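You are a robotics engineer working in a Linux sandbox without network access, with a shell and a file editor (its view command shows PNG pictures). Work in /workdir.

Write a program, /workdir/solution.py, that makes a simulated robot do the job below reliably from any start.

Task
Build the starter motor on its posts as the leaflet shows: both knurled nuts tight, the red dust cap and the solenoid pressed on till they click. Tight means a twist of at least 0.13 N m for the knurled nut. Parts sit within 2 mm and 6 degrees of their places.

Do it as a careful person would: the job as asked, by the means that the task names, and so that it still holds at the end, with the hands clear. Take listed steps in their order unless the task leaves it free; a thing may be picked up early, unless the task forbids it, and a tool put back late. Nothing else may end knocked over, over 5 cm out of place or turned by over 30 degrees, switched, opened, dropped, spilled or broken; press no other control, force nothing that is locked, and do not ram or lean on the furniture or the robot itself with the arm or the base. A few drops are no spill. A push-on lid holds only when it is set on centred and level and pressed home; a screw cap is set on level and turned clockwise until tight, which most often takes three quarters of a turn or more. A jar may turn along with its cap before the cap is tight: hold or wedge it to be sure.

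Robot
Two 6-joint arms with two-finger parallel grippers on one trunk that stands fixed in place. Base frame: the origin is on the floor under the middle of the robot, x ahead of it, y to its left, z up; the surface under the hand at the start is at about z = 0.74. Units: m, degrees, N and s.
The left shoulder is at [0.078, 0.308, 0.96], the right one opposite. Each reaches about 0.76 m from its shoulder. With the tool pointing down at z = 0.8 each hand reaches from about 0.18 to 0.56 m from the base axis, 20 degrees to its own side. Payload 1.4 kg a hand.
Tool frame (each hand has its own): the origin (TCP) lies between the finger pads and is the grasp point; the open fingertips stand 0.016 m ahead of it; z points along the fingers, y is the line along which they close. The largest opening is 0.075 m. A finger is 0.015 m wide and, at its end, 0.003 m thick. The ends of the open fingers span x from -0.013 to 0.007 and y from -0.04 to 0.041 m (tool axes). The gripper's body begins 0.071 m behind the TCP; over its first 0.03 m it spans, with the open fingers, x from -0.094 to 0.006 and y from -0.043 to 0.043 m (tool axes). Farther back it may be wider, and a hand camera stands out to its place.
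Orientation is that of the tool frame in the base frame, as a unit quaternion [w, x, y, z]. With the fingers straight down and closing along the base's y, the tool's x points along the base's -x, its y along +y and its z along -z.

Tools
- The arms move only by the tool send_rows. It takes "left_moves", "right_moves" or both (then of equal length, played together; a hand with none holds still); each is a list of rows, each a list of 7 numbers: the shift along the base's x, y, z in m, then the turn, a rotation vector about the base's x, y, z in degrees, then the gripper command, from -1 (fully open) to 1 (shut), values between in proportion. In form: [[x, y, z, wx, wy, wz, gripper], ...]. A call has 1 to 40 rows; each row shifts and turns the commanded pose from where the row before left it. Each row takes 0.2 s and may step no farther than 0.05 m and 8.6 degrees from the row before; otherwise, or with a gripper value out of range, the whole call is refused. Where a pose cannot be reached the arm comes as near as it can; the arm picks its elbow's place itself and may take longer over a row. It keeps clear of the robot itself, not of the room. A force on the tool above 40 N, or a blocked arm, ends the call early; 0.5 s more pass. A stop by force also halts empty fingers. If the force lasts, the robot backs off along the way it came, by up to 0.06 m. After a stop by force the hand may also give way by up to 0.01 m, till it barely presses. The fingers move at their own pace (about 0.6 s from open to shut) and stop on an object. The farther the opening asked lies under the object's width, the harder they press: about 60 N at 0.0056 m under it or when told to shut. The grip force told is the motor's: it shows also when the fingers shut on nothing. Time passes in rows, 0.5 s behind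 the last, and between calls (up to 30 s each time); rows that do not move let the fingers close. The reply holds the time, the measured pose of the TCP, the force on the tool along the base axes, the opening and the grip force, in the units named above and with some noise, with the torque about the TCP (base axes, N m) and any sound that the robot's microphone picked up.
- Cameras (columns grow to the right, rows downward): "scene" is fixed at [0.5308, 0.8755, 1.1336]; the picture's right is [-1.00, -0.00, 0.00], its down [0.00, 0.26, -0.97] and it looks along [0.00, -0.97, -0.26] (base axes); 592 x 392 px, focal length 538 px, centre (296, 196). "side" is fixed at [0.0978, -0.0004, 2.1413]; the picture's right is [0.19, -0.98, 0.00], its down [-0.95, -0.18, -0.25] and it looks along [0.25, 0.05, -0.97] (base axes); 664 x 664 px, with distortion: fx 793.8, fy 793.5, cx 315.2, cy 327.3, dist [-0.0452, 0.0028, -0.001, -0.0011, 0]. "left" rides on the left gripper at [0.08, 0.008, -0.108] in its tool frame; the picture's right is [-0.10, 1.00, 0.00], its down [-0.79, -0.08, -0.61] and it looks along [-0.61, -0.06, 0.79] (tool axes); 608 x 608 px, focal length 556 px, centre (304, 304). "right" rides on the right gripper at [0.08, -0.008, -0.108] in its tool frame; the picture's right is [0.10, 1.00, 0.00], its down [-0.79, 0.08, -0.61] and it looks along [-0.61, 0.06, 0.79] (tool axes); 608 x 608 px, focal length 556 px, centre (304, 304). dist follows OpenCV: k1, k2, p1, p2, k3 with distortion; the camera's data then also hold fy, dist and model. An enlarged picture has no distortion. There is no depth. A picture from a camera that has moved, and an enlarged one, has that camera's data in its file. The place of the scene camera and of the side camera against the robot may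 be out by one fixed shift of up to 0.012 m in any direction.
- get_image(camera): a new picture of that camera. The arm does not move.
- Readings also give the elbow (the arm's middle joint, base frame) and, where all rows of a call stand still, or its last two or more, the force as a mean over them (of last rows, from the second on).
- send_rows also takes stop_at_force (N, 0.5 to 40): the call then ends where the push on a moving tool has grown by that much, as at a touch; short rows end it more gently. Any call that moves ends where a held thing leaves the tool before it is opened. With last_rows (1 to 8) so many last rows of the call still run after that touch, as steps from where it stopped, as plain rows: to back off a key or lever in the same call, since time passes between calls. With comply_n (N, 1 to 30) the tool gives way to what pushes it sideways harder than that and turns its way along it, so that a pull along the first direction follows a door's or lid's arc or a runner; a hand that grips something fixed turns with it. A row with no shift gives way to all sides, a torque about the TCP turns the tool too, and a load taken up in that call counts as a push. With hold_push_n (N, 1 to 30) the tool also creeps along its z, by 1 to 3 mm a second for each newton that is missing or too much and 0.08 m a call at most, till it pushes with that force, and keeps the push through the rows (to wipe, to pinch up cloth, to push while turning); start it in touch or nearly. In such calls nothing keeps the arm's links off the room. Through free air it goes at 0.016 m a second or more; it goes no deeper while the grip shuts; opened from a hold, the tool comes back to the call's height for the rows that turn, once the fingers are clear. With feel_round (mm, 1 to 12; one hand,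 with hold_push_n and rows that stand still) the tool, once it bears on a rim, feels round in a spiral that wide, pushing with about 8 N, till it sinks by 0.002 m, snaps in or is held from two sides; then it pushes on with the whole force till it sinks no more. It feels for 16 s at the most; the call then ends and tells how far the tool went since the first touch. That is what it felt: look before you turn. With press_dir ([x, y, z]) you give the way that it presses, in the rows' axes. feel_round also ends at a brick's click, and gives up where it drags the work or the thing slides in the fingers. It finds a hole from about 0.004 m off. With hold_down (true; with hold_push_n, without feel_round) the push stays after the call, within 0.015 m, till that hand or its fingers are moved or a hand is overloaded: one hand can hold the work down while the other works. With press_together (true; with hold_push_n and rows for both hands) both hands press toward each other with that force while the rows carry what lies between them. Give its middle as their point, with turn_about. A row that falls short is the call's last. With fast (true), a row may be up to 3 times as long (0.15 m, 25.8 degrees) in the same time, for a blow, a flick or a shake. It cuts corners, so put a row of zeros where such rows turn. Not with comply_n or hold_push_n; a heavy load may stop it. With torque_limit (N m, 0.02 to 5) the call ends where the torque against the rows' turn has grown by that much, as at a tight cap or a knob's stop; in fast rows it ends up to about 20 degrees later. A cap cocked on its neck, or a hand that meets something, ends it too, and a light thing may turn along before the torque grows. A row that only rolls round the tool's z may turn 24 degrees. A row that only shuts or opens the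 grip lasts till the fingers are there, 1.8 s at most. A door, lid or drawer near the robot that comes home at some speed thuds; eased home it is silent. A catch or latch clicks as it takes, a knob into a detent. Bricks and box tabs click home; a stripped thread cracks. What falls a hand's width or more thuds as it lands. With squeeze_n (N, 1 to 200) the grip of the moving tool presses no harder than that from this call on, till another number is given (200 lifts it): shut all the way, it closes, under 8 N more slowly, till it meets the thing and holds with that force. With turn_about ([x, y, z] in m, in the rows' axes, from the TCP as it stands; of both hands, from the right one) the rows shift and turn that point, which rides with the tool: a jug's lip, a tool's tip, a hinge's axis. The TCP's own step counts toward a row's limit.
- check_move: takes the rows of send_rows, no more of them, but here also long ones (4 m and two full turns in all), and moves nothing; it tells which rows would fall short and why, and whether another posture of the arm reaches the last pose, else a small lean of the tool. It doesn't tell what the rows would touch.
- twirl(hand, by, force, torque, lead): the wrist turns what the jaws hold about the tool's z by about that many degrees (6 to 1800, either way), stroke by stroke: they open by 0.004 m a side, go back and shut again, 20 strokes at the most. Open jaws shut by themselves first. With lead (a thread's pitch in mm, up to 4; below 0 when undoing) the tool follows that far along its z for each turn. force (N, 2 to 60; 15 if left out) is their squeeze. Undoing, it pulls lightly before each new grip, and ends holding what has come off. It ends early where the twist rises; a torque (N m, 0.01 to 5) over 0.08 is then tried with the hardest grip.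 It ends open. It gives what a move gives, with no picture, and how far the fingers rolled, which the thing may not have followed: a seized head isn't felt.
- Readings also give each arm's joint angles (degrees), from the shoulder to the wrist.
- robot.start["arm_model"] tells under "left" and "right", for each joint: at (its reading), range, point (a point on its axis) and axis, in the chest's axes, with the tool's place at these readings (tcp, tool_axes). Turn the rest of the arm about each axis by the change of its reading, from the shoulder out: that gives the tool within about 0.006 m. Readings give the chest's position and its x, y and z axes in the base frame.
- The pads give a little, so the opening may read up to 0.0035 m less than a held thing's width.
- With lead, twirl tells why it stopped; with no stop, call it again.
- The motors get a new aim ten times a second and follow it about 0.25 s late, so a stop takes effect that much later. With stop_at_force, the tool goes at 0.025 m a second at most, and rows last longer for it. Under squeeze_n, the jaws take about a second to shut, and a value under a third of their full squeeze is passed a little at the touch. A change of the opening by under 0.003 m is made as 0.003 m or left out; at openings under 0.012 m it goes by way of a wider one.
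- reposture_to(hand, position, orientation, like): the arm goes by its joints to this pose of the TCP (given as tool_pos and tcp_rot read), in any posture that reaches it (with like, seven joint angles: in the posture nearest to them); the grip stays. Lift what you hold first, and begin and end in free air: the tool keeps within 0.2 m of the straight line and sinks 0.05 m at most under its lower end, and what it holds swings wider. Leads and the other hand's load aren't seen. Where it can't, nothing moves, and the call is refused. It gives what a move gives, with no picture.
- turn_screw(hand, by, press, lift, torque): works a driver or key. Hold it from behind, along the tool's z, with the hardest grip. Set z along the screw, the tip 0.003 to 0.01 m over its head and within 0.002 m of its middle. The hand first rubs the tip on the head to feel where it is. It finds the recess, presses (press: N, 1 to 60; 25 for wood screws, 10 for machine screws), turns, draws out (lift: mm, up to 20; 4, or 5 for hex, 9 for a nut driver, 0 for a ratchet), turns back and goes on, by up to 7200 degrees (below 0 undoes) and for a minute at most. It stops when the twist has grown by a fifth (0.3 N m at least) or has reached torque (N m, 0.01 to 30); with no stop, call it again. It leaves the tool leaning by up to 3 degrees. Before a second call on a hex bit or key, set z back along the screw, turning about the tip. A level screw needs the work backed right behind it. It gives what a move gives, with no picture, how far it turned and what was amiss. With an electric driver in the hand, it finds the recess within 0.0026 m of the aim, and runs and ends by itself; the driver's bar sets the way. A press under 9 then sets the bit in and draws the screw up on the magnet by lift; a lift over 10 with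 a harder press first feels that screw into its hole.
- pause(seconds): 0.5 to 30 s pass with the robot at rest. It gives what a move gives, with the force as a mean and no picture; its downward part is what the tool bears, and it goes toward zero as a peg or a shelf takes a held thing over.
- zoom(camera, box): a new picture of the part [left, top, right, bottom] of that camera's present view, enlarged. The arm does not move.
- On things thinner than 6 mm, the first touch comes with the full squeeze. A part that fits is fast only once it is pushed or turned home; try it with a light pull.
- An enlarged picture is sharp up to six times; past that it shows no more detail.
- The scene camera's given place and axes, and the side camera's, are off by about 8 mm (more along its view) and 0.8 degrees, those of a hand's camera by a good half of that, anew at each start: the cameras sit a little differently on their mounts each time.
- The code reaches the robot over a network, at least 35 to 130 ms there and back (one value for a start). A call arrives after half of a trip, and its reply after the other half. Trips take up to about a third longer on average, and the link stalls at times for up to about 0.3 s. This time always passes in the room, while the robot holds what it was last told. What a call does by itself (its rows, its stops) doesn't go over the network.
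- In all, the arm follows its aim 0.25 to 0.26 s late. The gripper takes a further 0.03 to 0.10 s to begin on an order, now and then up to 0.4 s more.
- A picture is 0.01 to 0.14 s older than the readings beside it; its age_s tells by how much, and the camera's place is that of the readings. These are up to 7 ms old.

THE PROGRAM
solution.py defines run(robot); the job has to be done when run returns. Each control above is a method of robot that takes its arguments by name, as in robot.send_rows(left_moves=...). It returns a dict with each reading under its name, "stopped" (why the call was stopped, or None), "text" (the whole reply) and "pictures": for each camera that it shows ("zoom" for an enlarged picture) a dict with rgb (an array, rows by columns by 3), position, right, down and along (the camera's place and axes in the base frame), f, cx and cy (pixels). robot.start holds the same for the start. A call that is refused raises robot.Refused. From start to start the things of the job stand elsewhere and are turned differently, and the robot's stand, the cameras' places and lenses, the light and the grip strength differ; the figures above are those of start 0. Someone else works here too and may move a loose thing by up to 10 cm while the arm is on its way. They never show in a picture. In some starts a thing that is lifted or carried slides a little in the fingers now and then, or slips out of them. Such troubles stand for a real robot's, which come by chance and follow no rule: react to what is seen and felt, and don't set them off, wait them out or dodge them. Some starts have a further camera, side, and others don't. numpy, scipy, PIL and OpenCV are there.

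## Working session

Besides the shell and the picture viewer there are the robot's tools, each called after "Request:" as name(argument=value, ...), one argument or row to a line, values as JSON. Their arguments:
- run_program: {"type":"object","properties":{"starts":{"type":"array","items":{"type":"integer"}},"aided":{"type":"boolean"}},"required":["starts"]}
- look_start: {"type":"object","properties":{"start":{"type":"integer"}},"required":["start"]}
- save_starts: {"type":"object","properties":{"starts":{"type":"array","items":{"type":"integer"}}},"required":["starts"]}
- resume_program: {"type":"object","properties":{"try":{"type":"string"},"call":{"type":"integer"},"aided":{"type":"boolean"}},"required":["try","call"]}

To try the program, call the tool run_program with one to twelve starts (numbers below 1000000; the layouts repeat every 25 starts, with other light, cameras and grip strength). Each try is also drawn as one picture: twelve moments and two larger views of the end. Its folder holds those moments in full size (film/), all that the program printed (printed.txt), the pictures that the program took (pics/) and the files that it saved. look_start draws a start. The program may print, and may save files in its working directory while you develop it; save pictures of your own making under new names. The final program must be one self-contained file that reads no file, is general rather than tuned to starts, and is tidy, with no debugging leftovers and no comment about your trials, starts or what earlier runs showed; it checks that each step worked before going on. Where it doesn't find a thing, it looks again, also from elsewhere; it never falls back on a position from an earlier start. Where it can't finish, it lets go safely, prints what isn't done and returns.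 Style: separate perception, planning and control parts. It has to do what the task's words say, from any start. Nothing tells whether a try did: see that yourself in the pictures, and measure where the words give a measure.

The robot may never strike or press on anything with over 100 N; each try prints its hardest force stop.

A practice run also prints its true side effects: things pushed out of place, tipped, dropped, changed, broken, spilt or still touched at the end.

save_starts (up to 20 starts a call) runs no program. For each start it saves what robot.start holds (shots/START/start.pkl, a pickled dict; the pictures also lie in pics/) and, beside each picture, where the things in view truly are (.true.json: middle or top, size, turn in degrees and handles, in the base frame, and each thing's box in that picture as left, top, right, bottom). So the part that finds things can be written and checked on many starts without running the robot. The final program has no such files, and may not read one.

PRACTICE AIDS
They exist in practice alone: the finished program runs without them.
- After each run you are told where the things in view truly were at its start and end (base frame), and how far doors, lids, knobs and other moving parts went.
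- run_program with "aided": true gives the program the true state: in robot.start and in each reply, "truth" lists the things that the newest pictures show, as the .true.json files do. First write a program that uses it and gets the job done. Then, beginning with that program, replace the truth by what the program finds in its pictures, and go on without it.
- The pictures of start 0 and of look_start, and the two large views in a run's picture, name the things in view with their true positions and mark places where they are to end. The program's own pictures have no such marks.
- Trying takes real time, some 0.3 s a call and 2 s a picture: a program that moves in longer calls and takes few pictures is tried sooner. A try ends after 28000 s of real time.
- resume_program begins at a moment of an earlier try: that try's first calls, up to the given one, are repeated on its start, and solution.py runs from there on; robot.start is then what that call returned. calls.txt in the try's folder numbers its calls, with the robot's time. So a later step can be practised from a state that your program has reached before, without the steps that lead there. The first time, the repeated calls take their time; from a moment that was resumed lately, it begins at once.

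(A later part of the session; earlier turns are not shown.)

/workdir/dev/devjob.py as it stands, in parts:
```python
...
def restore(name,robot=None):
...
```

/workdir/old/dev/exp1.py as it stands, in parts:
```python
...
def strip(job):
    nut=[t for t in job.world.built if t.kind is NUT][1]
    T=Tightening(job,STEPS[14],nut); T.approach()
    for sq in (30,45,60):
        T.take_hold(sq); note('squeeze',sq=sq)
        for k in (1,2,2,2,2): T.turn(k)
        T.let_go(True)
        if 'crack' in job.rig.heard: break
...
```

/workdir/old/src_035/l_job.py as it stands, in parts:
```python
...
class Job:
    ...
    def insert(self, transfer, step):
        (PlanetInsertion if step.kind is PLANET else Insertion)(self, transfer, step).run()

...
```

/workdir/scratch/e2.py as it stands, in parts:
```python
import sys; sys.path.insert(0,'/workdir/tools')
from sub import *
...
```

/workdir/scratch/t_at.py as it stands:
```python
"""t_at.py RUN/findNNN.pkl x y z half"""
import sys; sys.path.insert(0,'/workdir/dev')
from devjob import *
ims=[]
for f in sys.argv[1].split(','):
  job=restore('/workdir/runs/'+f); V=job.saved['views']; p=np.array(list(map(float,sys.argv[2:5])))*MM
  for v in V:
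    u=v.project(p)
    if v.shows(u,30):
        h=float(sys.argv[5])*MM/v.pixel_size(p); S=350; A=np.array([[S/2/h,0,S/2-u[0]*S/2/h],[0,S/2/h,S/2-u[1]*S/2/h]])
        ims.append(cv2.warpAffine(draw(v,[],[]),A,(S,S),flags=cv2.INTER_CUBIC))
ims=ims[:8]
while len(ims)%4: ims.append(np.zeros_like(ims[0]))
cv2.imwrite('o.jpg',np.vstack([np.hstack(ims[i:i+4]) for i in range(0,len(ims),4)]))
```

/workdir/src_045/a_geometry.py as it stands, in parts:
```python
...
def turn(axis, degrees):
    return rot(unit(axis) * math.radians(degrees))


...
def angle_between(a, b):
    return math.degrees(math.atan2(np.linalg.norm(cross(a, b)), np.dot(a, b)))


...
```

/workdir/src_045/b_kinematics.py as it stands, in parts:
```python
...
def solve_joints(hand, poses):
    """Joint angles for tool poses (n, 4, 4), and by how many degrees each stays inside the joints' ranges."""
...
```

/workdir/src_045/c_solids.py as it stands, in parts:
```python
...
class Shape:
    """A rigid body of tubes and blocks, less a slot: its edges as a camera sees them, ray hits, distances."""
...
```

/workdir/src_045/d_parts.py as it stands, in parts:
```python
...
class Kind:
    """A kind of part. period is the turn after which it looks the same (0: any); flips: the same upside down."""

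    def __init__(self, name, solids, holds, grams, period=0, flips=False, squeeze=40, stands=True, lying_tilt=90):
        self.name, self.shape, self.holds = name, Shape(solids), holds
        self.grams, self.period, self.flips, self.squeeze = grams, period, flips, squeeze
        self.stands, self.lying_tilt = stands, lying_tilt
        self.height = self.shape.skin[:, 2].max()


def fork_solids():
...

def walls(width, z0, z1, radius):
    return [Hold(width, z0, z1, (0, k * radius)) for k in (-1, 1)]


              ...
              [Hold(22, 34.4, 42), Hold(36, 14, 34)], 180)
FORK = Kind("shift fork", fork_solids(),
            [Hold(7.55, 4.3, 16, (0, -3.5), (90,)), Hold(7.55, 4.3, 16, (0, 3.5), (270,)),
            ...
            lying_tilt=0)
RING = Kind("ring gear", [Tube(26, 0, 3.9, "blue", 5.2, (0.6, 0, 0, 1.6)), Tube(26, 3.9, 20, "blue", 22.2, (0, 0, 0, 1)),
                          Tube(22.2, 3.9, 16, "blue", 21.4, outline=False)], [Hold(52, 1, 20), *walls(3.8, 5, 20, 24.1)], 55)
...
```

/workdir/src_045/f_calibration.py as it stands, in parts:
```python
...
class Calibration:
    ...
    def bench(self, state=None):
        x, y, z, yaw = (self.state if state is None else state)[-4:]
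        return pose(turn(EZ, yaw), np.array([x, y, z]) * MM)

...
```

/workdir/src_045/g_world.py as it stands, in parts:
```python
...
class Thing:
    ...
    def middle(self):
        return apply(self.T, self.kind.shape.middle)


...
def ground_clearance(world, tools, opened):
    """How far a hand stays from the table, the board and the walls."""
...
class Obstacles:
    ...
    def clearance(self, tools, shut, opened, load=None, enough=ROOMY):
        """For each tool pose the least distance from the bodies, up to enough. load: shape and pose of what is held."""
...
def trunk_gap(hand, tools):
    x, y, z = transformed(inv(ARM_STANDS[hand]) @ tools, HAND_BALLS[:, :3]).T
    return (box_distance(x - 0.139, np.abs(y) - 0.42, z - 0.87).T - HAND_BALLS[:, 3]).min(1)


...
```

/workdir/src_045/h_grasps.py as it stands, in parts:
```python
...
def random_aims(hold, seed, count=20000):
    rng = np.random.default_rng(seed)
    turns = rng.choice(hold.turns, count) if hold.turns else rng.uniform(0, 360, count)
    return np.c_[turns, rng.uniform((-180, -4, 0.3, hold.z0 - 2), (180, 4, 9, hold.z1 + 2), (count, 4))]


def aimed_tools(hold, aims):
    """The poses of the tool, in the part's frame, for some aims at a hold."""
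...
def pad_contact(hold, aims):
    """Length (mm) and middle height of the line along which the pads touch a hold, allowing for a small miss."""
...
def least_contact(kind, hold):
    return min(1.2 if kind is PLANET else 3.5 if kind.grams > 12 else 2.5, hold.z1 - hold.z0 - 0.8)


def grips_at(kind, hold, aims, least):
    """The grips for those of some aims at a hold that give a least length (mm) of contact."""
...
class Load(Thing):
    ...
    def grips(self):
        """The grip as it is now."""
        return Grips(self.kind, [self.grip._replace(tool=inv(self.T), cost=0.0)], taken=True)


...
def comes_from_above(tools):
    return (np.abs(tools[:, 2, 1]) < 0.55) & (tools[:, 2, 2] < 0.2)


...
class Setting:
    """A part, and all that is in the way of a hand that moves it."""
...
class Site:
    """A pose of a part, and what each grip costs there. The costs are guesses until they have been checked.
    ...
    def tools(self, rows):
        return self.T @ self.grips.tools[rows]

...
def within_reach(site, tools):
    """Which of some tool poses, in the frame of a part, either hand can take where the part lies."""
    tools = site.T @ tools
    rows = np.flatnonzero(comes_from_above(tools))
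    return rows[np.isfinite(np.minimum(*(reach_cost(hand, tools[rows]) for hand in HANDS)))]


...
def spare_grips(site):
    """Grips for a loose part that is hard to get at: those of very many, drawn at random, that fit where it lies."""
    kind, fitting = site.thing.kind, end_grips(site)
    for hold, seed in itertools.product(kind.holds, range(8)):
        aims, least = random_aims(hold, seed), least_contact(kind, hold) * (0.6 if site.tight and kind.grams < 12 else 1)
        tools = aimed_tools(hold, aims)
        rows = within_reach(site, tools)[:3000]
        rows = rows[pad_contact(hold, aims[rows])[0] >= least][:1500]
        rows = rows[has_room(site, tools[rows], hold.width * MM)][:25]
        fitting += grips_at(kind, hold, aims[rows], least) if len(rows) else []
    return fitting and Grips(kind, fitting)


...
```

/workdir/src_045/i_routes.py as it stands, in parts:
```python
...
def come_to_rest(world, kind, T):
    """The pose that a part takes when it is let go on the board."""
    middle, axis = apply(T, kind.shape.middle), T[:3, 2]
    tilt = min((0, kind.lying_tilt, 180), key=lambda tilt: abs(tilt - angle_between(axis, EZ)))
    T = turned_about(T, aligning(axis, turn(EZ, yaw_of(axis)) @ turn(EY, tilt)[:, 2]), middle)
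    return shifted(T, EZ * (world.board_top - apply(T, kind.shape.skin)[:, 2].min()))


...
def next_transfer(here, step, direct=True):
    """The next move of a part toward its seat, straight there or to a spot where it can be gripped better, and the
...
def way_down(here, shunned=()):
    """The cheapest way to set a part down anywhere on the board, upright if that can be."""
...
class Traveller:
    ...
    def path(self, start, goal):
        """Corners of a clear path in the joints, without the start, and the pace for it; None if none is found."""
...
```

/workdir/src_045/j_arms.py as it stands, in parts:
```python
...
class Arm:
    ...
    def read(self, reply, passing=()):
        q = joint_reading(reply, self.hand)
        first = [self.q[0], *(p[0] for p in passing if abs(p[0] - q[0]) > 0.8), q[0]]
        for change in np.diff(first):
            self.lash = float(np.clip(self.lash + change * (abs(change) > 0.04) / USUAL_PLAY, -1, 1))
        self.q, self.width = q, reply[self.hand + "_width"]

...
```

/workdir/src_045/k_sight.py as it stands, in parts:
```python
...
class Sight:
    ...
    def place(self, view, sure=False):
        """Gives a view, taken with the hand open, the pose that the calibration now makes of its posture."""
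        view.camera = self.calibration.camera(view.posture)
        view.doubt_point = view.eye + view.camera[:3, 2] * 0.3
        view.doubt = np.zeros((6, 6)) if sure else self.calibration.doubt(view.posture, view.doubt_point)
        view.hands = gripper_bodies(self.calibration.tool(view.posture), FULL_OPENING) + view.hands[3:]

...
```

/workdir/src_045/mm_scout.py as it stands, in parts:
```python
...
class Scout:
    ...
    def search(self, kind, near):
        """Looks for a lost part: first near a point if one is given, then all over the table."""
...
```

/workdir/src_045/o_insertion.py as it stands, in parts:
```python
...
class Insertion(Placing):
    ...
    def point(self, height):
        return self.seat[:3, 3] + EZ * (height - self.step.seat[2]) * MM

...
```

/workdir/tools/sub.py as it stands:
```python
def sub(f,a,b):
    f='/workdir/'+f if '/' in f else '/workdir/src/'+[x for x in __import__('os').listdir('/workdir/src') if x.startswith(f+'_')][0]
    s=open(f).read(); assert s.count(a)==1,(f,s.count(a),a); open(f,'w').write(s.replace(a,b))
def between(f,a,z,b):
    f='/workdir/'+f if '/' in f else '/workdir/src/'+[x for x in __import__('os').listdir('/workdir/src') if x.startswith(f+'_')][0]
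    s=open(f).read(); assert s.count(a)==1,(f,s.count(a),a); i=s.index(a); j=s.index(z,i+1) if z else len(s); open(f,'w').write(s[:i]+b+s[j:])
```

```bash
cd /workdir/scratch && python3 t_at.py 045_start74/find086.pkl 670 58 756 70 && cat > t_f74.py <<'EOF'
from t_route import *
w=restore('/workdir/runs/045_start74/s1.pkl').world; st=STEPS[1]; th=next(t for t in w.loose if t.kind is FORK)
print(th.T.round(3), 'bench',w.bench[:3,3],'board frame',((th.middle[:2]-w.board)@w.bench[:2,:2]/MM),'top',w.board_top)
print([(t.kind.name,((t.middle-th.middle)/MM).round().tolist()) for t in w.loose if t is not th and np.linalg.norm(t.middle-th.middle)<.2], w.leaflet is not None and w.leaflet[:3,3], len(w.unseen))
for tight in (False,True):
  S=Site(Setting(w,th),th.T,tight=tight)
  for h in HANDS:
    T=S.T@S.grips.tools; a=comes_from_above(T); q,m=solve_joints(h,T); b=a&(m>4.5); c=b&(trunk_gap(h,T)>3*MM); d=np.isfinite(S.costs[h])
    print(h,'attitude',a.sum(),'reach',b.sum(),'trunk',c.sum(),'ground',d.sum())
  for hold in FORK.holds:
    aims=random_aims(hold,0); tools=aimed_tools(hold,aims); rows=within_reach(S,tools); n=[len(rows)]; rows=rows[pad_contact(hold,aims[rows])[0]>=least_contact(FORK,hold)]; n.append(len(rows))
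    if len(rows):
        T=S.T@tools[rows]; op=hold.width*MM+2*S.margins[0]*MM; g=ground_clearance(w,T,op); r=S.others.clearance(T,hold.width*MM,op); n+=[(g>1.4*MM).sum(),(r>S.least).sum(),((g>1.4*MM)&(r>S.least)).sum(), 'tilt',np.percentile([angle_between(t[:3,2],-EZ) for t in T],(0,50,100)).round()]
    print(hold,n)
  G=spare_grips(S); print('spare',G and G.groups)
  if G:
    A=Site(S.setting,th.T,grips=G,tight=tight); print([(np.isfinite(A.costs[h]).sum(),A.costs[h].min()) for h in HANDS]); print('way down',way_down(A) and 1)
  print(next_transfer(S,st)[1])
EOF
python3 t_f74.py
```

```text
[[ 0.44  0.74  0.51  0.67]
 [-0.86  0.51 -0.01  0.06]
 [-0.26 -0.43  0.86  0.75]
 [ 0.    0.    0.    1.  ]] bench [ 0.49 -0.05  0.75] board frame [158.5  124.69] top 0.751339925399545
[('field frame', [-15.0, 93.0, 35.0]), ('brush plate', [-158.0, -21.0, 2.0]), ('end bracket', [-163.0, 104.0, 7.0]), ('solenoid plunger', [23.0, -173.0, -6.0])] [ 0.78 -0.04  0.74] 0
left attitude 1032 reach 24 trunk 24 ground 0
right attitude 1032 reach 45 trunk 45 ground 1
Hold(width=7.55, z0=4.3, z1=16, at=(0, -3.5), turns=(90,)) [2852, 2421, np.int64(31), np.int64(0), np.int64(0), 'tilt', array([ 51.,  78., 102.])]
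Hold(width=7.55, z0=4.3, z1=16, at=(0, 3.5), turns=(270,)) [0, 0]
Hold(width=12.2, z0=4.3, z1=16, at=(3.5, 0), turns=(0,)) [2102, 1794, np.int64(0), np.int64(0), np.int64(0), 'tilt', array([ 66.,  85., 102.])]
Hold(width=12.2, z0=4.3, z1=16, at=(-3.5, 0), turns=(180,)) [0, 0]
spare []
inf
left attitude 1032 reach 24 trunk 24 ground 0
right attitude 1032 reach 45 trunk 45 ground 1
Hold(width=7.55, z0=4.3, z1=16, at=(0, -3.5), turns=(90,)) [2852, 2421, np.int64(31), np.int64(0), np.int64(0), 'tilt', array([ 51.,  78., 102.])]
Hold(width=7.55, z0=4.3, z1=16, at=(0, 3.5), turns=(270,)) [0, 0]
Hold(width=12.2, z0=4.3, z1=16, at=(3.5, 0), turns=(0,)) [2102, 1794, np.int64(0), np.int64(0), np.int64(0), 'tilt', array([ 66.,  85., 102.])]
Hold(width=12.2, z0=4.3, z1=16, at=(-3.5, 0), turns=(180,)) [0, 0]
spare []
inf
```

View /workdir/scratch/o.jpg

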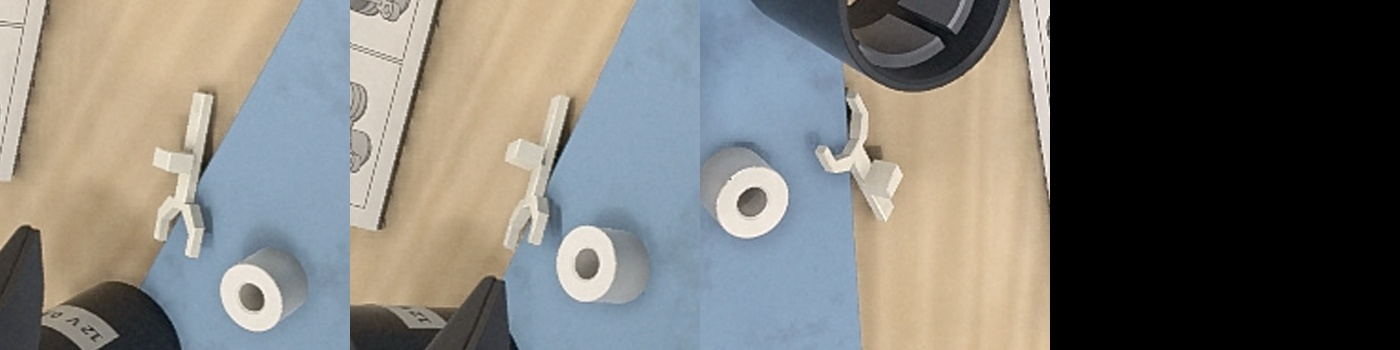

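```bash
cd /workdir && cat > /tmp/e10.py <<'EOF'
import sys; sys.path.insert(0,'/workdir/tools')
from sub import *
between('d','''    """A kind of part. period''','''        self.grams, self.period''','''    """A kind of part. period is the turn after which it looks the same (0: any); flips: the same upside down.
    Spare holds serve only to take it from an awkward place."""

    def __init__(self, name, solids, holds, grams, period=0, flips=False, squeeze=40, stands=True, lying_tilt=90, spare_holds=()):
        self.name, self.shape, self.holds, self.spare_holds = name, Shape(solids), holds, spare_holds
''')
sub('d','''def walls(width''','''def bar(width, z0, z1, middle, angle):
    """Holds, from either side, on a bar that runs at an angle through a point."""
    return [Hold(width, z0, z1, (turn(EZ, -a) @ [*middle, 0])[:2], (a,)) for a in (angle, angle + 180)]


def fork_holds():
    holds = bar(8, 0, 4.3, (20, 0), 0) + bar(30.2, 0, 4.3, (-26, 0), 0)
    for k in (-1, 1):
        holds += bar(5.2, 0, 4.3, (-17.4, k * 9.6), -k * 42) + bar(3.5, 0, 4.3, (-28, k * 13.35), 0)
    return holds


def walls(width''')
between('d','''FORK = Kind(''','''RING = Kind(''','''FORK = Kind("shift fork", fork_solids(), bar(7.55, 4.3, 16, (3.5, 0), 90) + bar(12.2, 4.3, 16, (3.5, 0), 0), 5, period=360,
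            lying_tilt=0, spare_holds=fork_holds())
''')
sub('h','itertools.product(kind.holds, range(8))','itertools.product([*kind.holds, *kind.spare_holds], range(8))')
EOF
python3 /tmp/e10.py; cd scratch; cat > t_go.py <<'EOF'
"""t_go.py RUN/sN.pkl : plans that step through"""
from t_route import *
for f in sys.argv[1:]:
  w=restore('/workdir/runs/'+f).world; st=STEPS[len(w.built)]; th=next(t for t in w.loose if t.kind is st.kind); w.failed_tools=[]
  for k in range(4):
    t=time.time(); tr,c=next_transfer(Site(Setting(w,th),th.T),st)
    print(tr and (tr.hand,'%.1f'%tr.cost,tr.target.step is not None,'width %.1f'%(tr.source.grips.width[tr.take.index]/MM),tr.source.tools(tr.take.index)[:3,1:3].T.round(2).tolist(),'take %.1f'%tr.take.cost,tr.take.opening),c,'%.0fs'%(time.time()-t))
    if not tr or tr.target.step: break
    th.T=come_to_rest(w,th.kind,tr.target.T); print('to',th.middle,th.T[:3,2])
EOF
python3 t_go.py 045_start74/s1.pkl; cd ..; cat > tools/ends.py <<'EOF'
"""ends.py RUN: clicks, twists and nudges of each start"""
import sys,glob,re
for d in sorted(glob.glob(f'/workdir/runs/{sys.argv[1]}_start*')):
    L=open(d+'/notes.txt').read().split('\n'); step=None; out={}
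    for l in L:
        if l.startswith('STEP'): step=l.split()[1]
        if ' press push' in l: out[step]='%sN%s'%(l.split()[4],'' if 'snap' in l else ' NO SNAP')
    tw=[];cur=0
    for l in L:
        if ' turn at' in l: cur=max(cur,float(re.search(r' T (\S+)',l).group(1)))
        if ' nut score' in l or l.startswith('STEP'):
            if cur>.17: tw.append(cur)
            cur=0
    pl=[l.split()[-1].strip(']') if l.split()[-1]!=']' else l.split()[-2] for l in L if ' planets score' in l]
    print(d[14:],out,'twists',tw,'carrier',pl[:1],pl[-1:],len(pl),'nudges',sum(' nudge left' in l for l in L))
EOF
python3 tools/ends.py 045
```

```text
None inf 6s
045_start56 {'s12': '9N', 's17': '15N'} twists [0.26, 0.29] carrier ['3.26'] ['3.26'] 1 nudges 0
045_start58 {'s12': '9N', 's17': '18N'} twists [0.22, 0.32, 0.31] carrier ['1.95'] ['1.95'] 1 nudges 0
045_start61 {'s12': '12N', 's17': '18N'} twists [0.25, 0.23] carrier ['-9.1'] ['1.33'] 10 nudges 5
045_start63 {'s12': '12N', 's17': '18N'} twists [0.26, 0.29, 0.34] carrier ['-4.14'] ['-3.35'] 10 nudges 5
045_start64 {'s12': '12N', 's17': '18N'} twists [0.25, 0.25, 0.28] carrier ['-0.17'] ['-0.17'] 1 nudges 0
045_start66 {'s12': '12N', 's17': '15N'} twists [0.23, 0.25, 0.29, 0.27] carrier ['0.56'] ['0.56'] 1 nudges 0
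045_start67 {'s12': '15N', 's17': '15N'} twists [0.25, 0.25] carrier ['2.14'] ['2.14'] 1 nudges 0
045_start68 {'s12': '12N', 's17': '18N'} twists [0.3, 0.31] carrier ['1.13'] ['1.13'] 1 nudges 0
045_start69 {'s12': '15N', 's17': '18N'} twists [0.27, 0.22, 0.39] carrier ['-16.63'] ['1.88'] 24 nudges 15
045_start72 {'s12': '12N', 's17': '15N'} twists [0.24, 0.28] carrier ['-1.15'] ['-1.15'] 1 nudges 0
045_start73 {'s12': '12N', 's17': '18N'} twists [0.21, 0.27, 0.26, 0.25] carrier ['-2.08'] ['-2.08'] 1 nudges 0
045_start74 {} twists [] carrier [] [] 0 nudges 0
```

```bash
cd /workdir/runs && show(){ awk -v a=$2 -v b=$3 '$1+0>=a && $1+0<=b && $1 ~ /^[0-9]+$/' 045_start$1/notes.txt | cut -c1-${4:-175}; echo; }; echo 64; show 64 371 386; echo 72; show 72 280 297; echo 63; show 63 270 276; show 63 300 306; echo 72; show 72 393 399
```

```text
64
371 1127.2 == kind knurled nut hand right cost 2.1 tilt 90.0 lift 0.0 direct True
372 1133.7 locate score [0.77] n [115] moved [  1.92   1.95   0.06 111.78 110.93 -83.02] paint 0.86
373 1133.7 TROUBLE trouble the knurled nut lies otherwise than was planned for
374 1134.9 == kind knurled nut hand right cost 2.1 tilt 90.0 lift 0.0 direct True
375 1141.0 locate score [0.72] n [115] moved [  -1.      0.15   -0.05 -118.69 -122.26  -49.48] paint 0.79
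376 1141.0 TROUBLE trouble the knurled nut lies otherwise than was planned for
377 1142.1 == kind knurled nut hand right cost 3.3 tilt 90.0 lift 0.0 direct True
378 1148.3 locate score [0.75] n [115] moved [  0.58  -0.15   0.07 123.91 126.76  -5.62] paint 0.84
379 1148.3 TROUBLE trouble the knurled nut lies otherwise than was planned for
380 1149.4 == kind knurled nut hand right cost 4.1 tilt 90.0 lift 0.0 direct True
381 1155.3 locate score [0.71] n [113] moved [  -1.22   -0.67   -0.06 -123.49 -125.79  -25.36] paint 0.79
382 1155.3 TROUBLE trouble the knurled nut lies otherwise than was planned for
383 1156.4 == kind knurled nut hand left cost 3.4 tilt 90.0 lift 0.0 direct True
384 1166.8 locate score [0.6] n [200] moved [ 0.54  1.34 -0.15 -0.88 -0.93  1.22] paint 0.81
385 1173.1 at grip miss [ 0.54 -0.71 -0.62  0.08 -0.42  0.28]
386 1175.1 shut width 0.0156 miss [-3.21  3.58 -0.09  1.09  0.52  0.43]

72
280 897.8 set over 1.3690710489105973 strain [ 0.12  0.61 -0.04 -0.21  0.11 -0.09]
281 900.3 == kind field frame hand left cost 0.8 tilt 20.0 lift 0.0 direct True
282 905.5 locate score [0.63] n [525] moved [  -0.35   -2.67    0.1   -99.26 -150.06   -0.1 ] paint 0.86
283 905.5 TROUBLE trouble the field frame lies otherwise than was planned for
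284 906.9 == kind field frame hand left cost 2.4 tilt -130.0 lift 0.0 direct False
285 916.0 locate score [0.85] n [166] moved [-1.05  0.91  0.42 -0.01  0.38 -0.26] paint 0.89
286 919.8 at grip miss [-0.27  0.24  0.03  0.24  0.03  0.26]
287 921.5 shut width 0.0595 miss [-0.27  0.68 -0.41  0.31  0.11  0.29]
288 937.2 set over 2.471334313573381 strain [ 0.05  0.5   0.23  0.67 -1.26  0.07]
289 939.4 == kind field frame hand left cost 1.8 tilt 50.0 lift 0.0 direct False
290 949.9 locate score [0.81] n [242] moved [ -8.25   4.49   0.21 -14.97 -14.49  -0.38] paint 0.83
291 949.9 TROUBLE trouble the field frame lies otherwise than was planned for
292 951.1 == kind field frame hand left cost 5.6 tilt 50.0 lift 0.0 direct True
293 964.1 locate score [0.85] n [350] moved [-0.33 -0.03 -0.02 -0.07  0.2  -0.03] paint 0.9
294 968.0 at grip miss [ 0.03 -0.16 -0.68  0.4  -0.13 -0.31]
295 969.2 shut width 0.0034 miss [ 0.04  0.04 -0.62  0.49 -0.19 -0.44]
296 973.5 TROUBLE trouble the field frame has left the hand
297 986.8 candidate kind field frame merit 0.32 credit 0.69 at [400.01 177.67 779.46] score [0.86 0.68 0.65] n [192 507 550]

63
270 912.6 found missing [] doubtful []
271 912.6 == kind field frame hand left cost 1.4 tilt 50.0 lift 0.0 direct True
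272 917.0 locate score [0.88] n [541] moved [-2.14 -0.27 -0.05  0.22 -0.01  0.74] paint 0.83
273 921.6 locate score [0.89] n [396] moved [ 1.12  1.16  0.25 -0.61  0.14 -1.56] paint 0.78
274 930.8 at grip miss [-0.45 -0.11  3.15  0.08 -0.78 -0.1 ]
275 932.5 shut width 0.0597 miss [ 0.26 -0.06  2.14  0.08 -1.05 -0.12]
276 935.2 TROUBLE trouble the field frame has left the hand

300 1001.7 swing foot [  1.01  -0.13 110.06] strain [-0.12  0.08 -0.07  0.27 -0.11  0.01]
301 1002.7 swing foot [  1.28  -0.01 109.42] strain [-0.09  0.07 -0.1   0.46 -0.11  0.01]
302 1004.5 load score [0.77 0.81] n [206 297] anchors [0.81 0.77] moved [ 0.09 -0.11  0.01  0.09  0.08 -0.1 ]
303 1004.5 miss miss [ -4.74   2.9  -16.62   0.69   1.85   0.03] foot [ 5.64 -3.38 95.62]
304 1007.5 blocked strain [ 0.    1.86  0.08  1.81  0.03 -0.02]
305 1008.4 TROUBLE trouble the hand has met something
306 1013.2 == kind field frame hand left cost 1.5 tilt 60.0 lift 0.0 direct True

72
393 1281.2 swing foot [ -0.17   0.46 164.9 ] strain [-0.08  0.15 -0.34  0.6   0.06  0.25]
394 1283.3 after score [0.89 0.81] n [120 121] moved [-0.13  0.28  0.31  0.17  0.54 -1.03] anchors [0.76 0.77] paint 0.75
395 1283.3 == kind knurled nut hand right cost 3.3 tilt 140.0 lift 0.0 direct False
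396 1296.1 locate score [0.68] n [238] moved [-0.86  0.62 -0.13  0.76 -0.45  0.27] paint 0.13
397 1302.4 blocked strain [ 0.64  3.08  0.3  -3.82  2.64  0.28]
398 1303.3 TROUBLE trouble the hand has met something
399 1304.7 == kind knurled nut hand left cost 3.3 tilt -130.0 lift 0.0 direct False
```

```bash
cd /workdir/scratch && cat > t_f74.py <<'EOF'
from t_route import *
w=restore('/workdir/runs/045_start74/s1.pkl').world; st=STEPS[1]; th=next(t for t in w.loose if t.kind is FORK)
for tight in (False,True):
  S=Site(Setting(w,th),th.T,tight=tight)
  for hold in FORK.spare_holds:
    aims=np.vstack([random_aims(hold,k) for k in range(3)]); tools=aimed_tools(hold,aims); rows=within_reach(S,tools); n=[len(rows)]
    if len(rows): rows=rows[pad_contact(hold,aims[rows])[0]>=least_contact(FORK,hold)*(0.6 if tight else 1)]; n.append(len(rows))
    if len(rows):
        T=S.T@tools[rows]; op=hold.width*MM+2*S.margins[0]*MM; g=ground_clearance(w,T,op); r=S.others.clearance(T,hold.width*MM,op); ok=(g>1.4*MM)&(r>S.least); n+=[int((g>1.4*MM).sum()),int((r>S.least).sum()),int(ok.sum())]
        if ok.any(): n.append(len(grips_at(FORK,hold,aims[rows[ok]][:100],1)))
    if n[0]: print(hold.width,np.round(hold.at,1),hold.turns,n)
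  G=spare_grips(S); print('spare',G and G.groups)
  if G:
    A=Site(S.setting,th.T,grips=G,tight=tight); print([(np.isfinite(A.costs[h]).sum(),A.costs[h].min()) for h in HANDS]); print('way down',way_down(A) and 1)
  print(next_transfer(S,st)[1])
EOF
python3 t_f74.py; cd ../runs;  awk '$1+0>=345 && $1+0<=371' 045_start64/notes.txt | grep -v "miss miss\|swing" | cut -c1-150; cd 045_start64/n; python3 - <<'EOF'
import cv2,glob,numpy as np
fs=[f for f in sorted(glob.glob('*_locate.jpg')) if 355<=int(f[:3])<=384]; print(fs)
ims=[cv2.resize(cv2.imread(f),(380,380)) for f in fs][-8:]
while len(ims)%4: ims.append(np.zeros_like(ims[0]))
cv2.imwrite('/workdir/scratch/o.jpg',np.vstack([np.hstack(ims[i:i+4]) for i in range(0,len(ims),4)]))
EOF
```

```text
8 [20.  0.] (0,) [5982, 4759, 0, 0, 0]
30.2 [-26.   0.] (0,) [7263, 5813, 0, 0, 0]
5.2 [-19.4   4.5] (42,) [10025, 8042, 622, 0, 0]
3.5 [-28.  -13.4] (0,) [7437, 5971, 0, 0, 0]
3.5 [-28.   13.4] (0,) [6865, 5479, 0, 0, 0]
spare []
inf
8 [20.  0.] (0,) [5982, 5086, 0, 0, 0]
30.2 [-26.   0.] (0,) [7263, 6194, 0, 0, 0]
5.2 [-19.4   4.5] (42,) [10025, 8593, 902, 0, 0]
3.5 [-28.  -13.4] (0,) [7437, 6349, 0, 0, 0]
3.5 [-28.   13.4] (0,) [6865, 5840, 0, 0, 0]
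spare []
inf
345 1045.3 press push 3 foot [ -0.9   -0.11 160.39] strain [-0.07 -0.02  0.02  0.03  0.2  -0.15] F [1.2, -0.9, 5.6] heard 
346 1046.5 press push 6 foot [ -1.05  -0.01 159.73] strain [-0.14 -0.27  0.27 -0.24  0.17 -0.17] F [-0.3, 0.8, 10.0] heard 
347 1048.4 press push 9 foot [ -1.06   0.34 159.26] strain [ 0.04 -0.33  0.25 -0.24  0.18 -0.23] F [-1.6, 0.5, 10.5] heard 
348 1049.5 press push 12 foot [ -1.57   0.56 158.03] strain [-0.03 -0.38  0.06 -0.15  0.18 -0.25] F [-1.5, 0.1, 14.5] heard snap
349 1053.2 after score [0.85 0.84] n [206 244] moved [-0.04  0.    0.08 -0.09 -0.19  8.32] anchors [0.77 0.8 ] paint 0.89
350 1053.2 == kind knurled nut hand right cost 1.6 tilt 50.0 lift 0.0 direct True
351 1065.0 locate score [0.81] n [120] moved [-1.11 -0.27  0.15 -0.67  0.42 -0.02] paint 0.78
352 1067.6 at grip miss [ 0.56  0.59  0.6   0.14 -0.42  0.03]
353 1069.6 shut width 0.0167 miss [ 0.33  0.63  0.5   0.11 -0.42  0.05]
354 1081.8 load score [0.72 0.8 ] n [109  58] anchors [0.74 0.73] moved [ 2.06  1.   -0.17  0.21 -1.2   0.19]
356 1084.8 load score [0.73 0.74] n [110  56] anchors [0.74 0.72] moved [-0.26 -0.2   0.02  0.08  0.68 -0.2 ]
363 1094.7 wiggle foot [ -0.36   0.25 164.43] strain [-0.06 -0.32 -0.12  0.17  0.15 -0.16]
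364 1096.8 after score [0.81 0.85] n [122 122] moved [ 0.05 -0.3   0.29  0.38  0.61 -1.29] anchors [0.72 0.75] paint 0.8
365 1096.8 == kind knurled nut hand right cost 3.6 tilt -130.0 lift 0.0 direct False
366 1105.9 locate score [0.63] n [186] moved [-0.27  1.59  0.13 -0.75  0.56 -0.02] paint 0.57
367 1109.5 at grip miss [ 0.4  -0.08  0.8   0.7  -0.57  0.24]
368 1111.5 shut width 0.0163 miss [ 0.82 -0.41  0.76  0.57 -0.7   0.15]
369 1124.1 set over -1.3395306199962542 strain [-0.18  0.2   0.13 -0.48 -0.61 -0.09]
370 1125.1 set over -1.4278390147217657 strain [-0.21  0.51  0.11 -0.42 -0.74 -0.07]
371 1127.2 == kind knurled nut hand right cost 2.1 tilt 90.0 lift 0.0 direct True
['366_locate.jpg', '372_locate.jpg', '375_locate.jpg', '378_locate.jpg', '381_locate.jpg', '384_locate.jpg']
```

View /workdir/scratch/o.jpg

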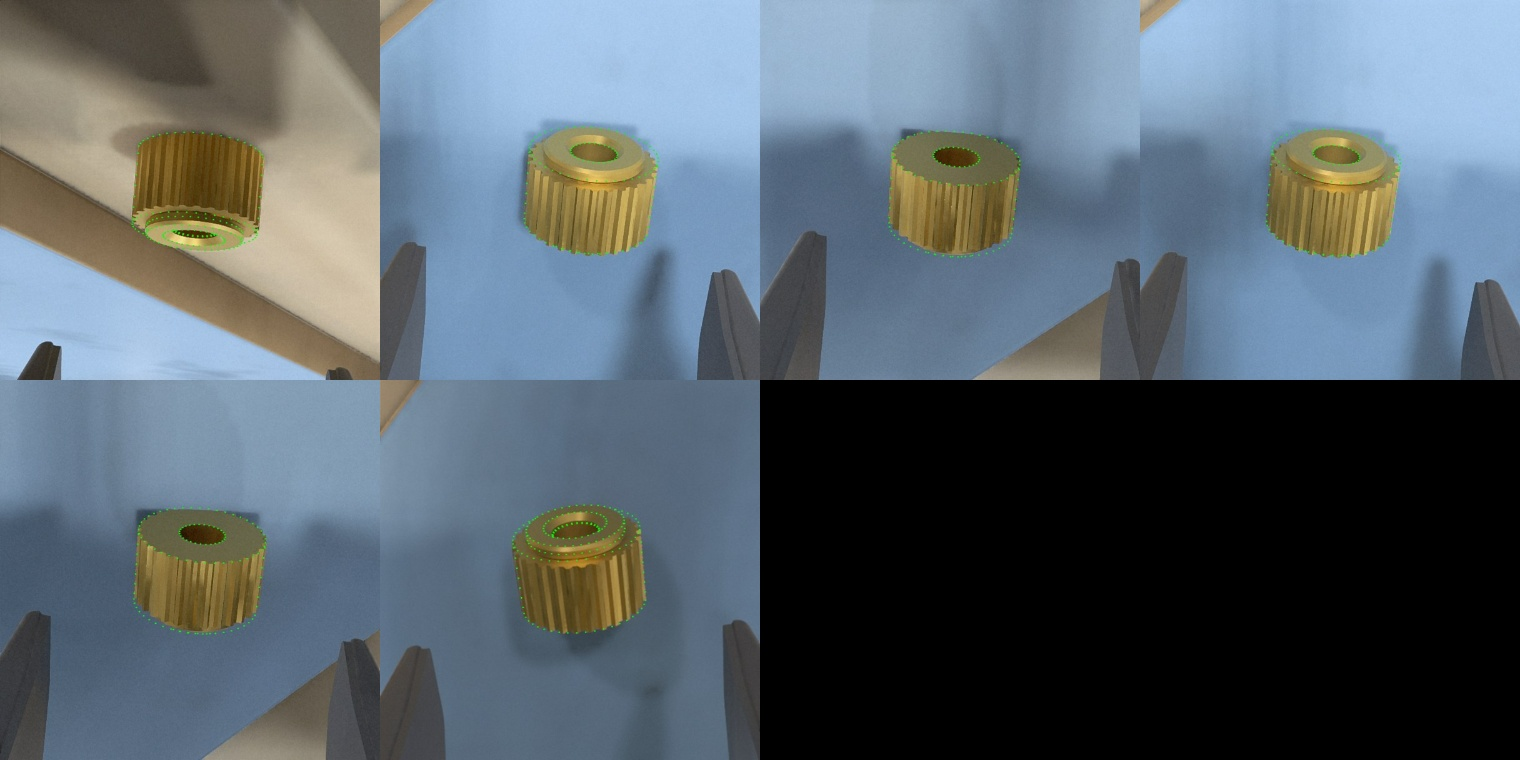

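```bash
cd /workdir && sed -n 1,75p src/c_solids.py && grep -n "def refined" -A32 src/l_survey.py && grep -n "def support" -A14 src/*.py
```

```text
from a_geometry import *
from scipy.spatial import ConvexHull

SKIN = 0.06 * MM
PATCH_POINTS = 24


class Tube:
    """A cylinder along z, in mm. Bevels: outer bottom, outer top, inner bottom, inner top.

    notch is the (heading, half angle) of a sector that shows no edges; rough is how uneven the wall is."""

    def __init__(self, r, z0, z1, paint, bore=0.0, bevels=(), at=(0.0, 0.0), rough=0.0, notch=(0, 0), outline=True):
        self.r, self.z0, self.z1, self.bore = r * MM, z0 * MM, z1 * MM, bore * MM
        self.bevels = [b * MM for b in (tuple(bevels) + (0.0,) * 4)[:4]]
        self.at, self.paint, self.rough, self.outline = np.array(at) * MM, paint, rough * MM, outline
        self.notch = notch

    def placed(self, T):
        """A copy at an upright pose."""
        other = copy.copy(self)
        other.at, other.z0, other.z1 = apply(T, [*self.at, 0])[:2], self.z0 + T[2, 3], self.z1 + T[2, 3]
        other.notch = self.notch[0] + yaw_of(T[:3, 0]), self.notch[1]
        return other

    def profile(self):
        low, high, low_in, high_in = self.bevels
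        r, bore, z0, z1 = self.r, self.bore, self.z0, self.z1
        corners = np.array([(bore + low_in, z0), (r - low, z0), (r, z0 + low), (r, z1 - high), (r - high, z1),
                            (bore + high_in, z1), (bore, z1 - high_in), (bore, z0 + low_in)])
        return corners[np.linalg.norm(corners - np.roll(corners, 1, 0), axis=1) > 1e-9]

    def edges(self):
        corners = self.profile()
        for before, (r, z), after in zip(np.roll(corners, 1, 0), corners, np.roll(corners, -1, 0)):
            if r > 0:
                count = int(np.clip(4 * math.sqrt(r / MM), 7, 22)) * 4
                a = (np.arange(count) + 0.5) * 2 * np.pi / count
                a = a[np.abs(wrap(np.degrees(a) - self.notch[0])) >= self.notch[1]]
                out = np.stack([np.cos(a), np.sin(a), 0 * a], 1)
                faces = [out * d[1] - EZ * d[0] for d in (unit((r, z) - before), unit(after - (r, z)))]
                rough = self.rough if r > (self.r + self.bore) / 2 else 0.0
                yield out * r + [*self.at, z], np.cross(EZ, out), *faces, rough

    def cores(self):
        low, high, low_in, high_in = self.bevels
        hole = self.bore + SKIN if self.bore else 0.0
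        ends, inner = max(low, high), max(low_in, high_in)
        yield (*self.at, self.r - SKIN, hole, self.z0 + max(low, low_in) + SKIN, self.z1 - max(high, high_in) - SKIN)
        if ends or inner:
            yield (*self.at, self.r - ends - SKIN, hole + inner, self.z0 + SKIN, self.z1 - SKIN)

    def surface(self):
        corners = self.profile()
        for a, b in zip(corners, np.roll(corners, -1, 0)):
            for r, z in np.linspace(a, b, int(np.linalg.norm(b - a) / (4 * MM)) + 1, endpoint=False):
                if r > 0 and np.linalg.norm(b - a) > 1.5 * MM:
                    t = np.linspace(0, 2 * np.pi, int(r / (0.65 * MM)) + 4, endpoint=False)
                    yield np.stack([r * np.cos(t), r * np.sin(t), z + 0 * t], 1) + [*self.at, 0]


class Block:
    """A convex solid between two matching outlines, in mm."""

    def __init__(self, bottom, top, paint, outline=True):
        self.bottom, self.top = np.array(bottom, float) * MM, np.array(top, float) * MM
        self.paint, self.outline = paint, outline
        self.planes = np.unique(ConvexHull(np.vstack([self.bottom, self.top])).equations.round(7), axis=0)

    def placed(self, T):
        return Block(apply(T, self.bottom) / MM, apply(T, self.top) / MM, self.paint, self.outline)

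    def lines(self):
        yield from zip(self.bottom, np.roll(self.bottom, -1, 0))
        yield from zip(self.top, np.roll(self.top, -1, 0))
209:def refined(kind, T, views, occluders, prior):
210-    """The best fit of a part among the ways in which it may lie where it was found. The way given wins a close call."""
211-    if kind is FRAME:
212-        return fit_part(kind, T, views, prior, occluders, 1.5)
213-    given, *others = other_ways(kind, T)
214-    if len(others) > 3:
215-        others.sort(key=lambda T: -support(kind, fit_pose(kind.shape, T, views, prior, occluders, 0.3, most=250), views, occluders))
216-    fits = [fit_pose(kind.shape, T, views, prior, occluders, 1.5) for T in [given, *others[:3]]]
217-    return max(fits, key=lambda fit: support(kind, fit, views, occluders) * (1.03 if fit is fits[0] else 1))
218-
219-
220-def painted(kind, fit, views, occluders):
221-    shares = [paint_share(kind, T, [view], occluders) for view, T in zip(views, fit.seen_at)]
222-    return np.average(shares, weights=fit.counts + 1e-6)
223-
224-
225-def support(kind, fit, views, occluders):
226-    """How much speaks for one fit of a part against others. Parts seldom lie upside down."""
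227-    return (fit.score - 0.25) * math.sqrt(fit.count) * painted(kind, fit, views, occluders) * (1 - 0.06 * (fit.T[2, 2] < -0.7))
228-
229-
230-def credit_for(kind, fit, views, occluders):
231-    """How well both the edges and the colours of some views bear out a part at a fitted pose."""
232-    return fit.score * min(painted(kind, fit, views, occluders) / 0.7, 1) * min(fit.count / 60, 1)
233-
234-
235-def grounded(world, kind, T):
236-    """A fitted pose made level and set on the ground, where it is nearly so."""
237-    middle, axis = apply(T, kind.shape.middle), T[:3, 2]
238-    tilt = min((0, kind.lying_tilt, 180), key=lambda tilt: abs(tilt - angle_between(axis, EZ)))
239-    if abs(tilt - angle_between(axis, EZ)) < 3 + 0.04 / kind.shape.radius:
240-        T = turned_about(T, aligning(axis, turn(EZ, yaw_of(axis)) @ turn(EY, tilt)[:, 2]), middle)
241-    drop = middle[2] - np.maximum(*rest_heights(world, kind.shape, T[:3, :3], middle[None, :2]))[0]
src/l_survey.py:225:def support(kind, fit, views, occluders):
src/l_survey.py-226-    """How much speaks for one fit of a part against others. Parts seldom lie upside down."""
src/l_survey.py-227-    return (fit.score - 0.25) * math.sqrt(fit.count) * painted(kind, fit, views, occluders) * (1 - 0.06 * (fit.T[2, 2] < -0.7))
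src/l_survey.py-228-
src/l_survey.py-229-
src/l_survey.py-230-def credit_for(kind, fit, views, occluders):
src/l_survey.py-231-    """How well both the edges and the colours of some views bear out a part at a fitted pose."""
src/l_survey.py-232-    return fit.score * min(painted(kind, fit, views, occluders) / 0.7, 1) * min(fit.count / 60, 1)
src/l_survey.py-233-
src/l_survey.py-234-
src/l_survey.py-235-def grounded(world, kind, T):
src/l_survey.py-236-    """A fitted pose made level and set on the ground, where it is nearly so."""
src/l_survey.py-237-    middle, axis = apply(T, kind.shape.middle), T[:3, 2]
src/l_survey.py-238-    tilt = min((0, kind.lying_tilt, 180), key=lambda tilt: abs(tilt - angle_between(axis, EZ)))
src/l_survey.py-239-    if abs(tilt - angle_between(axis, EZ)) < 3 + 0.04 / kind.shape.radius:
```

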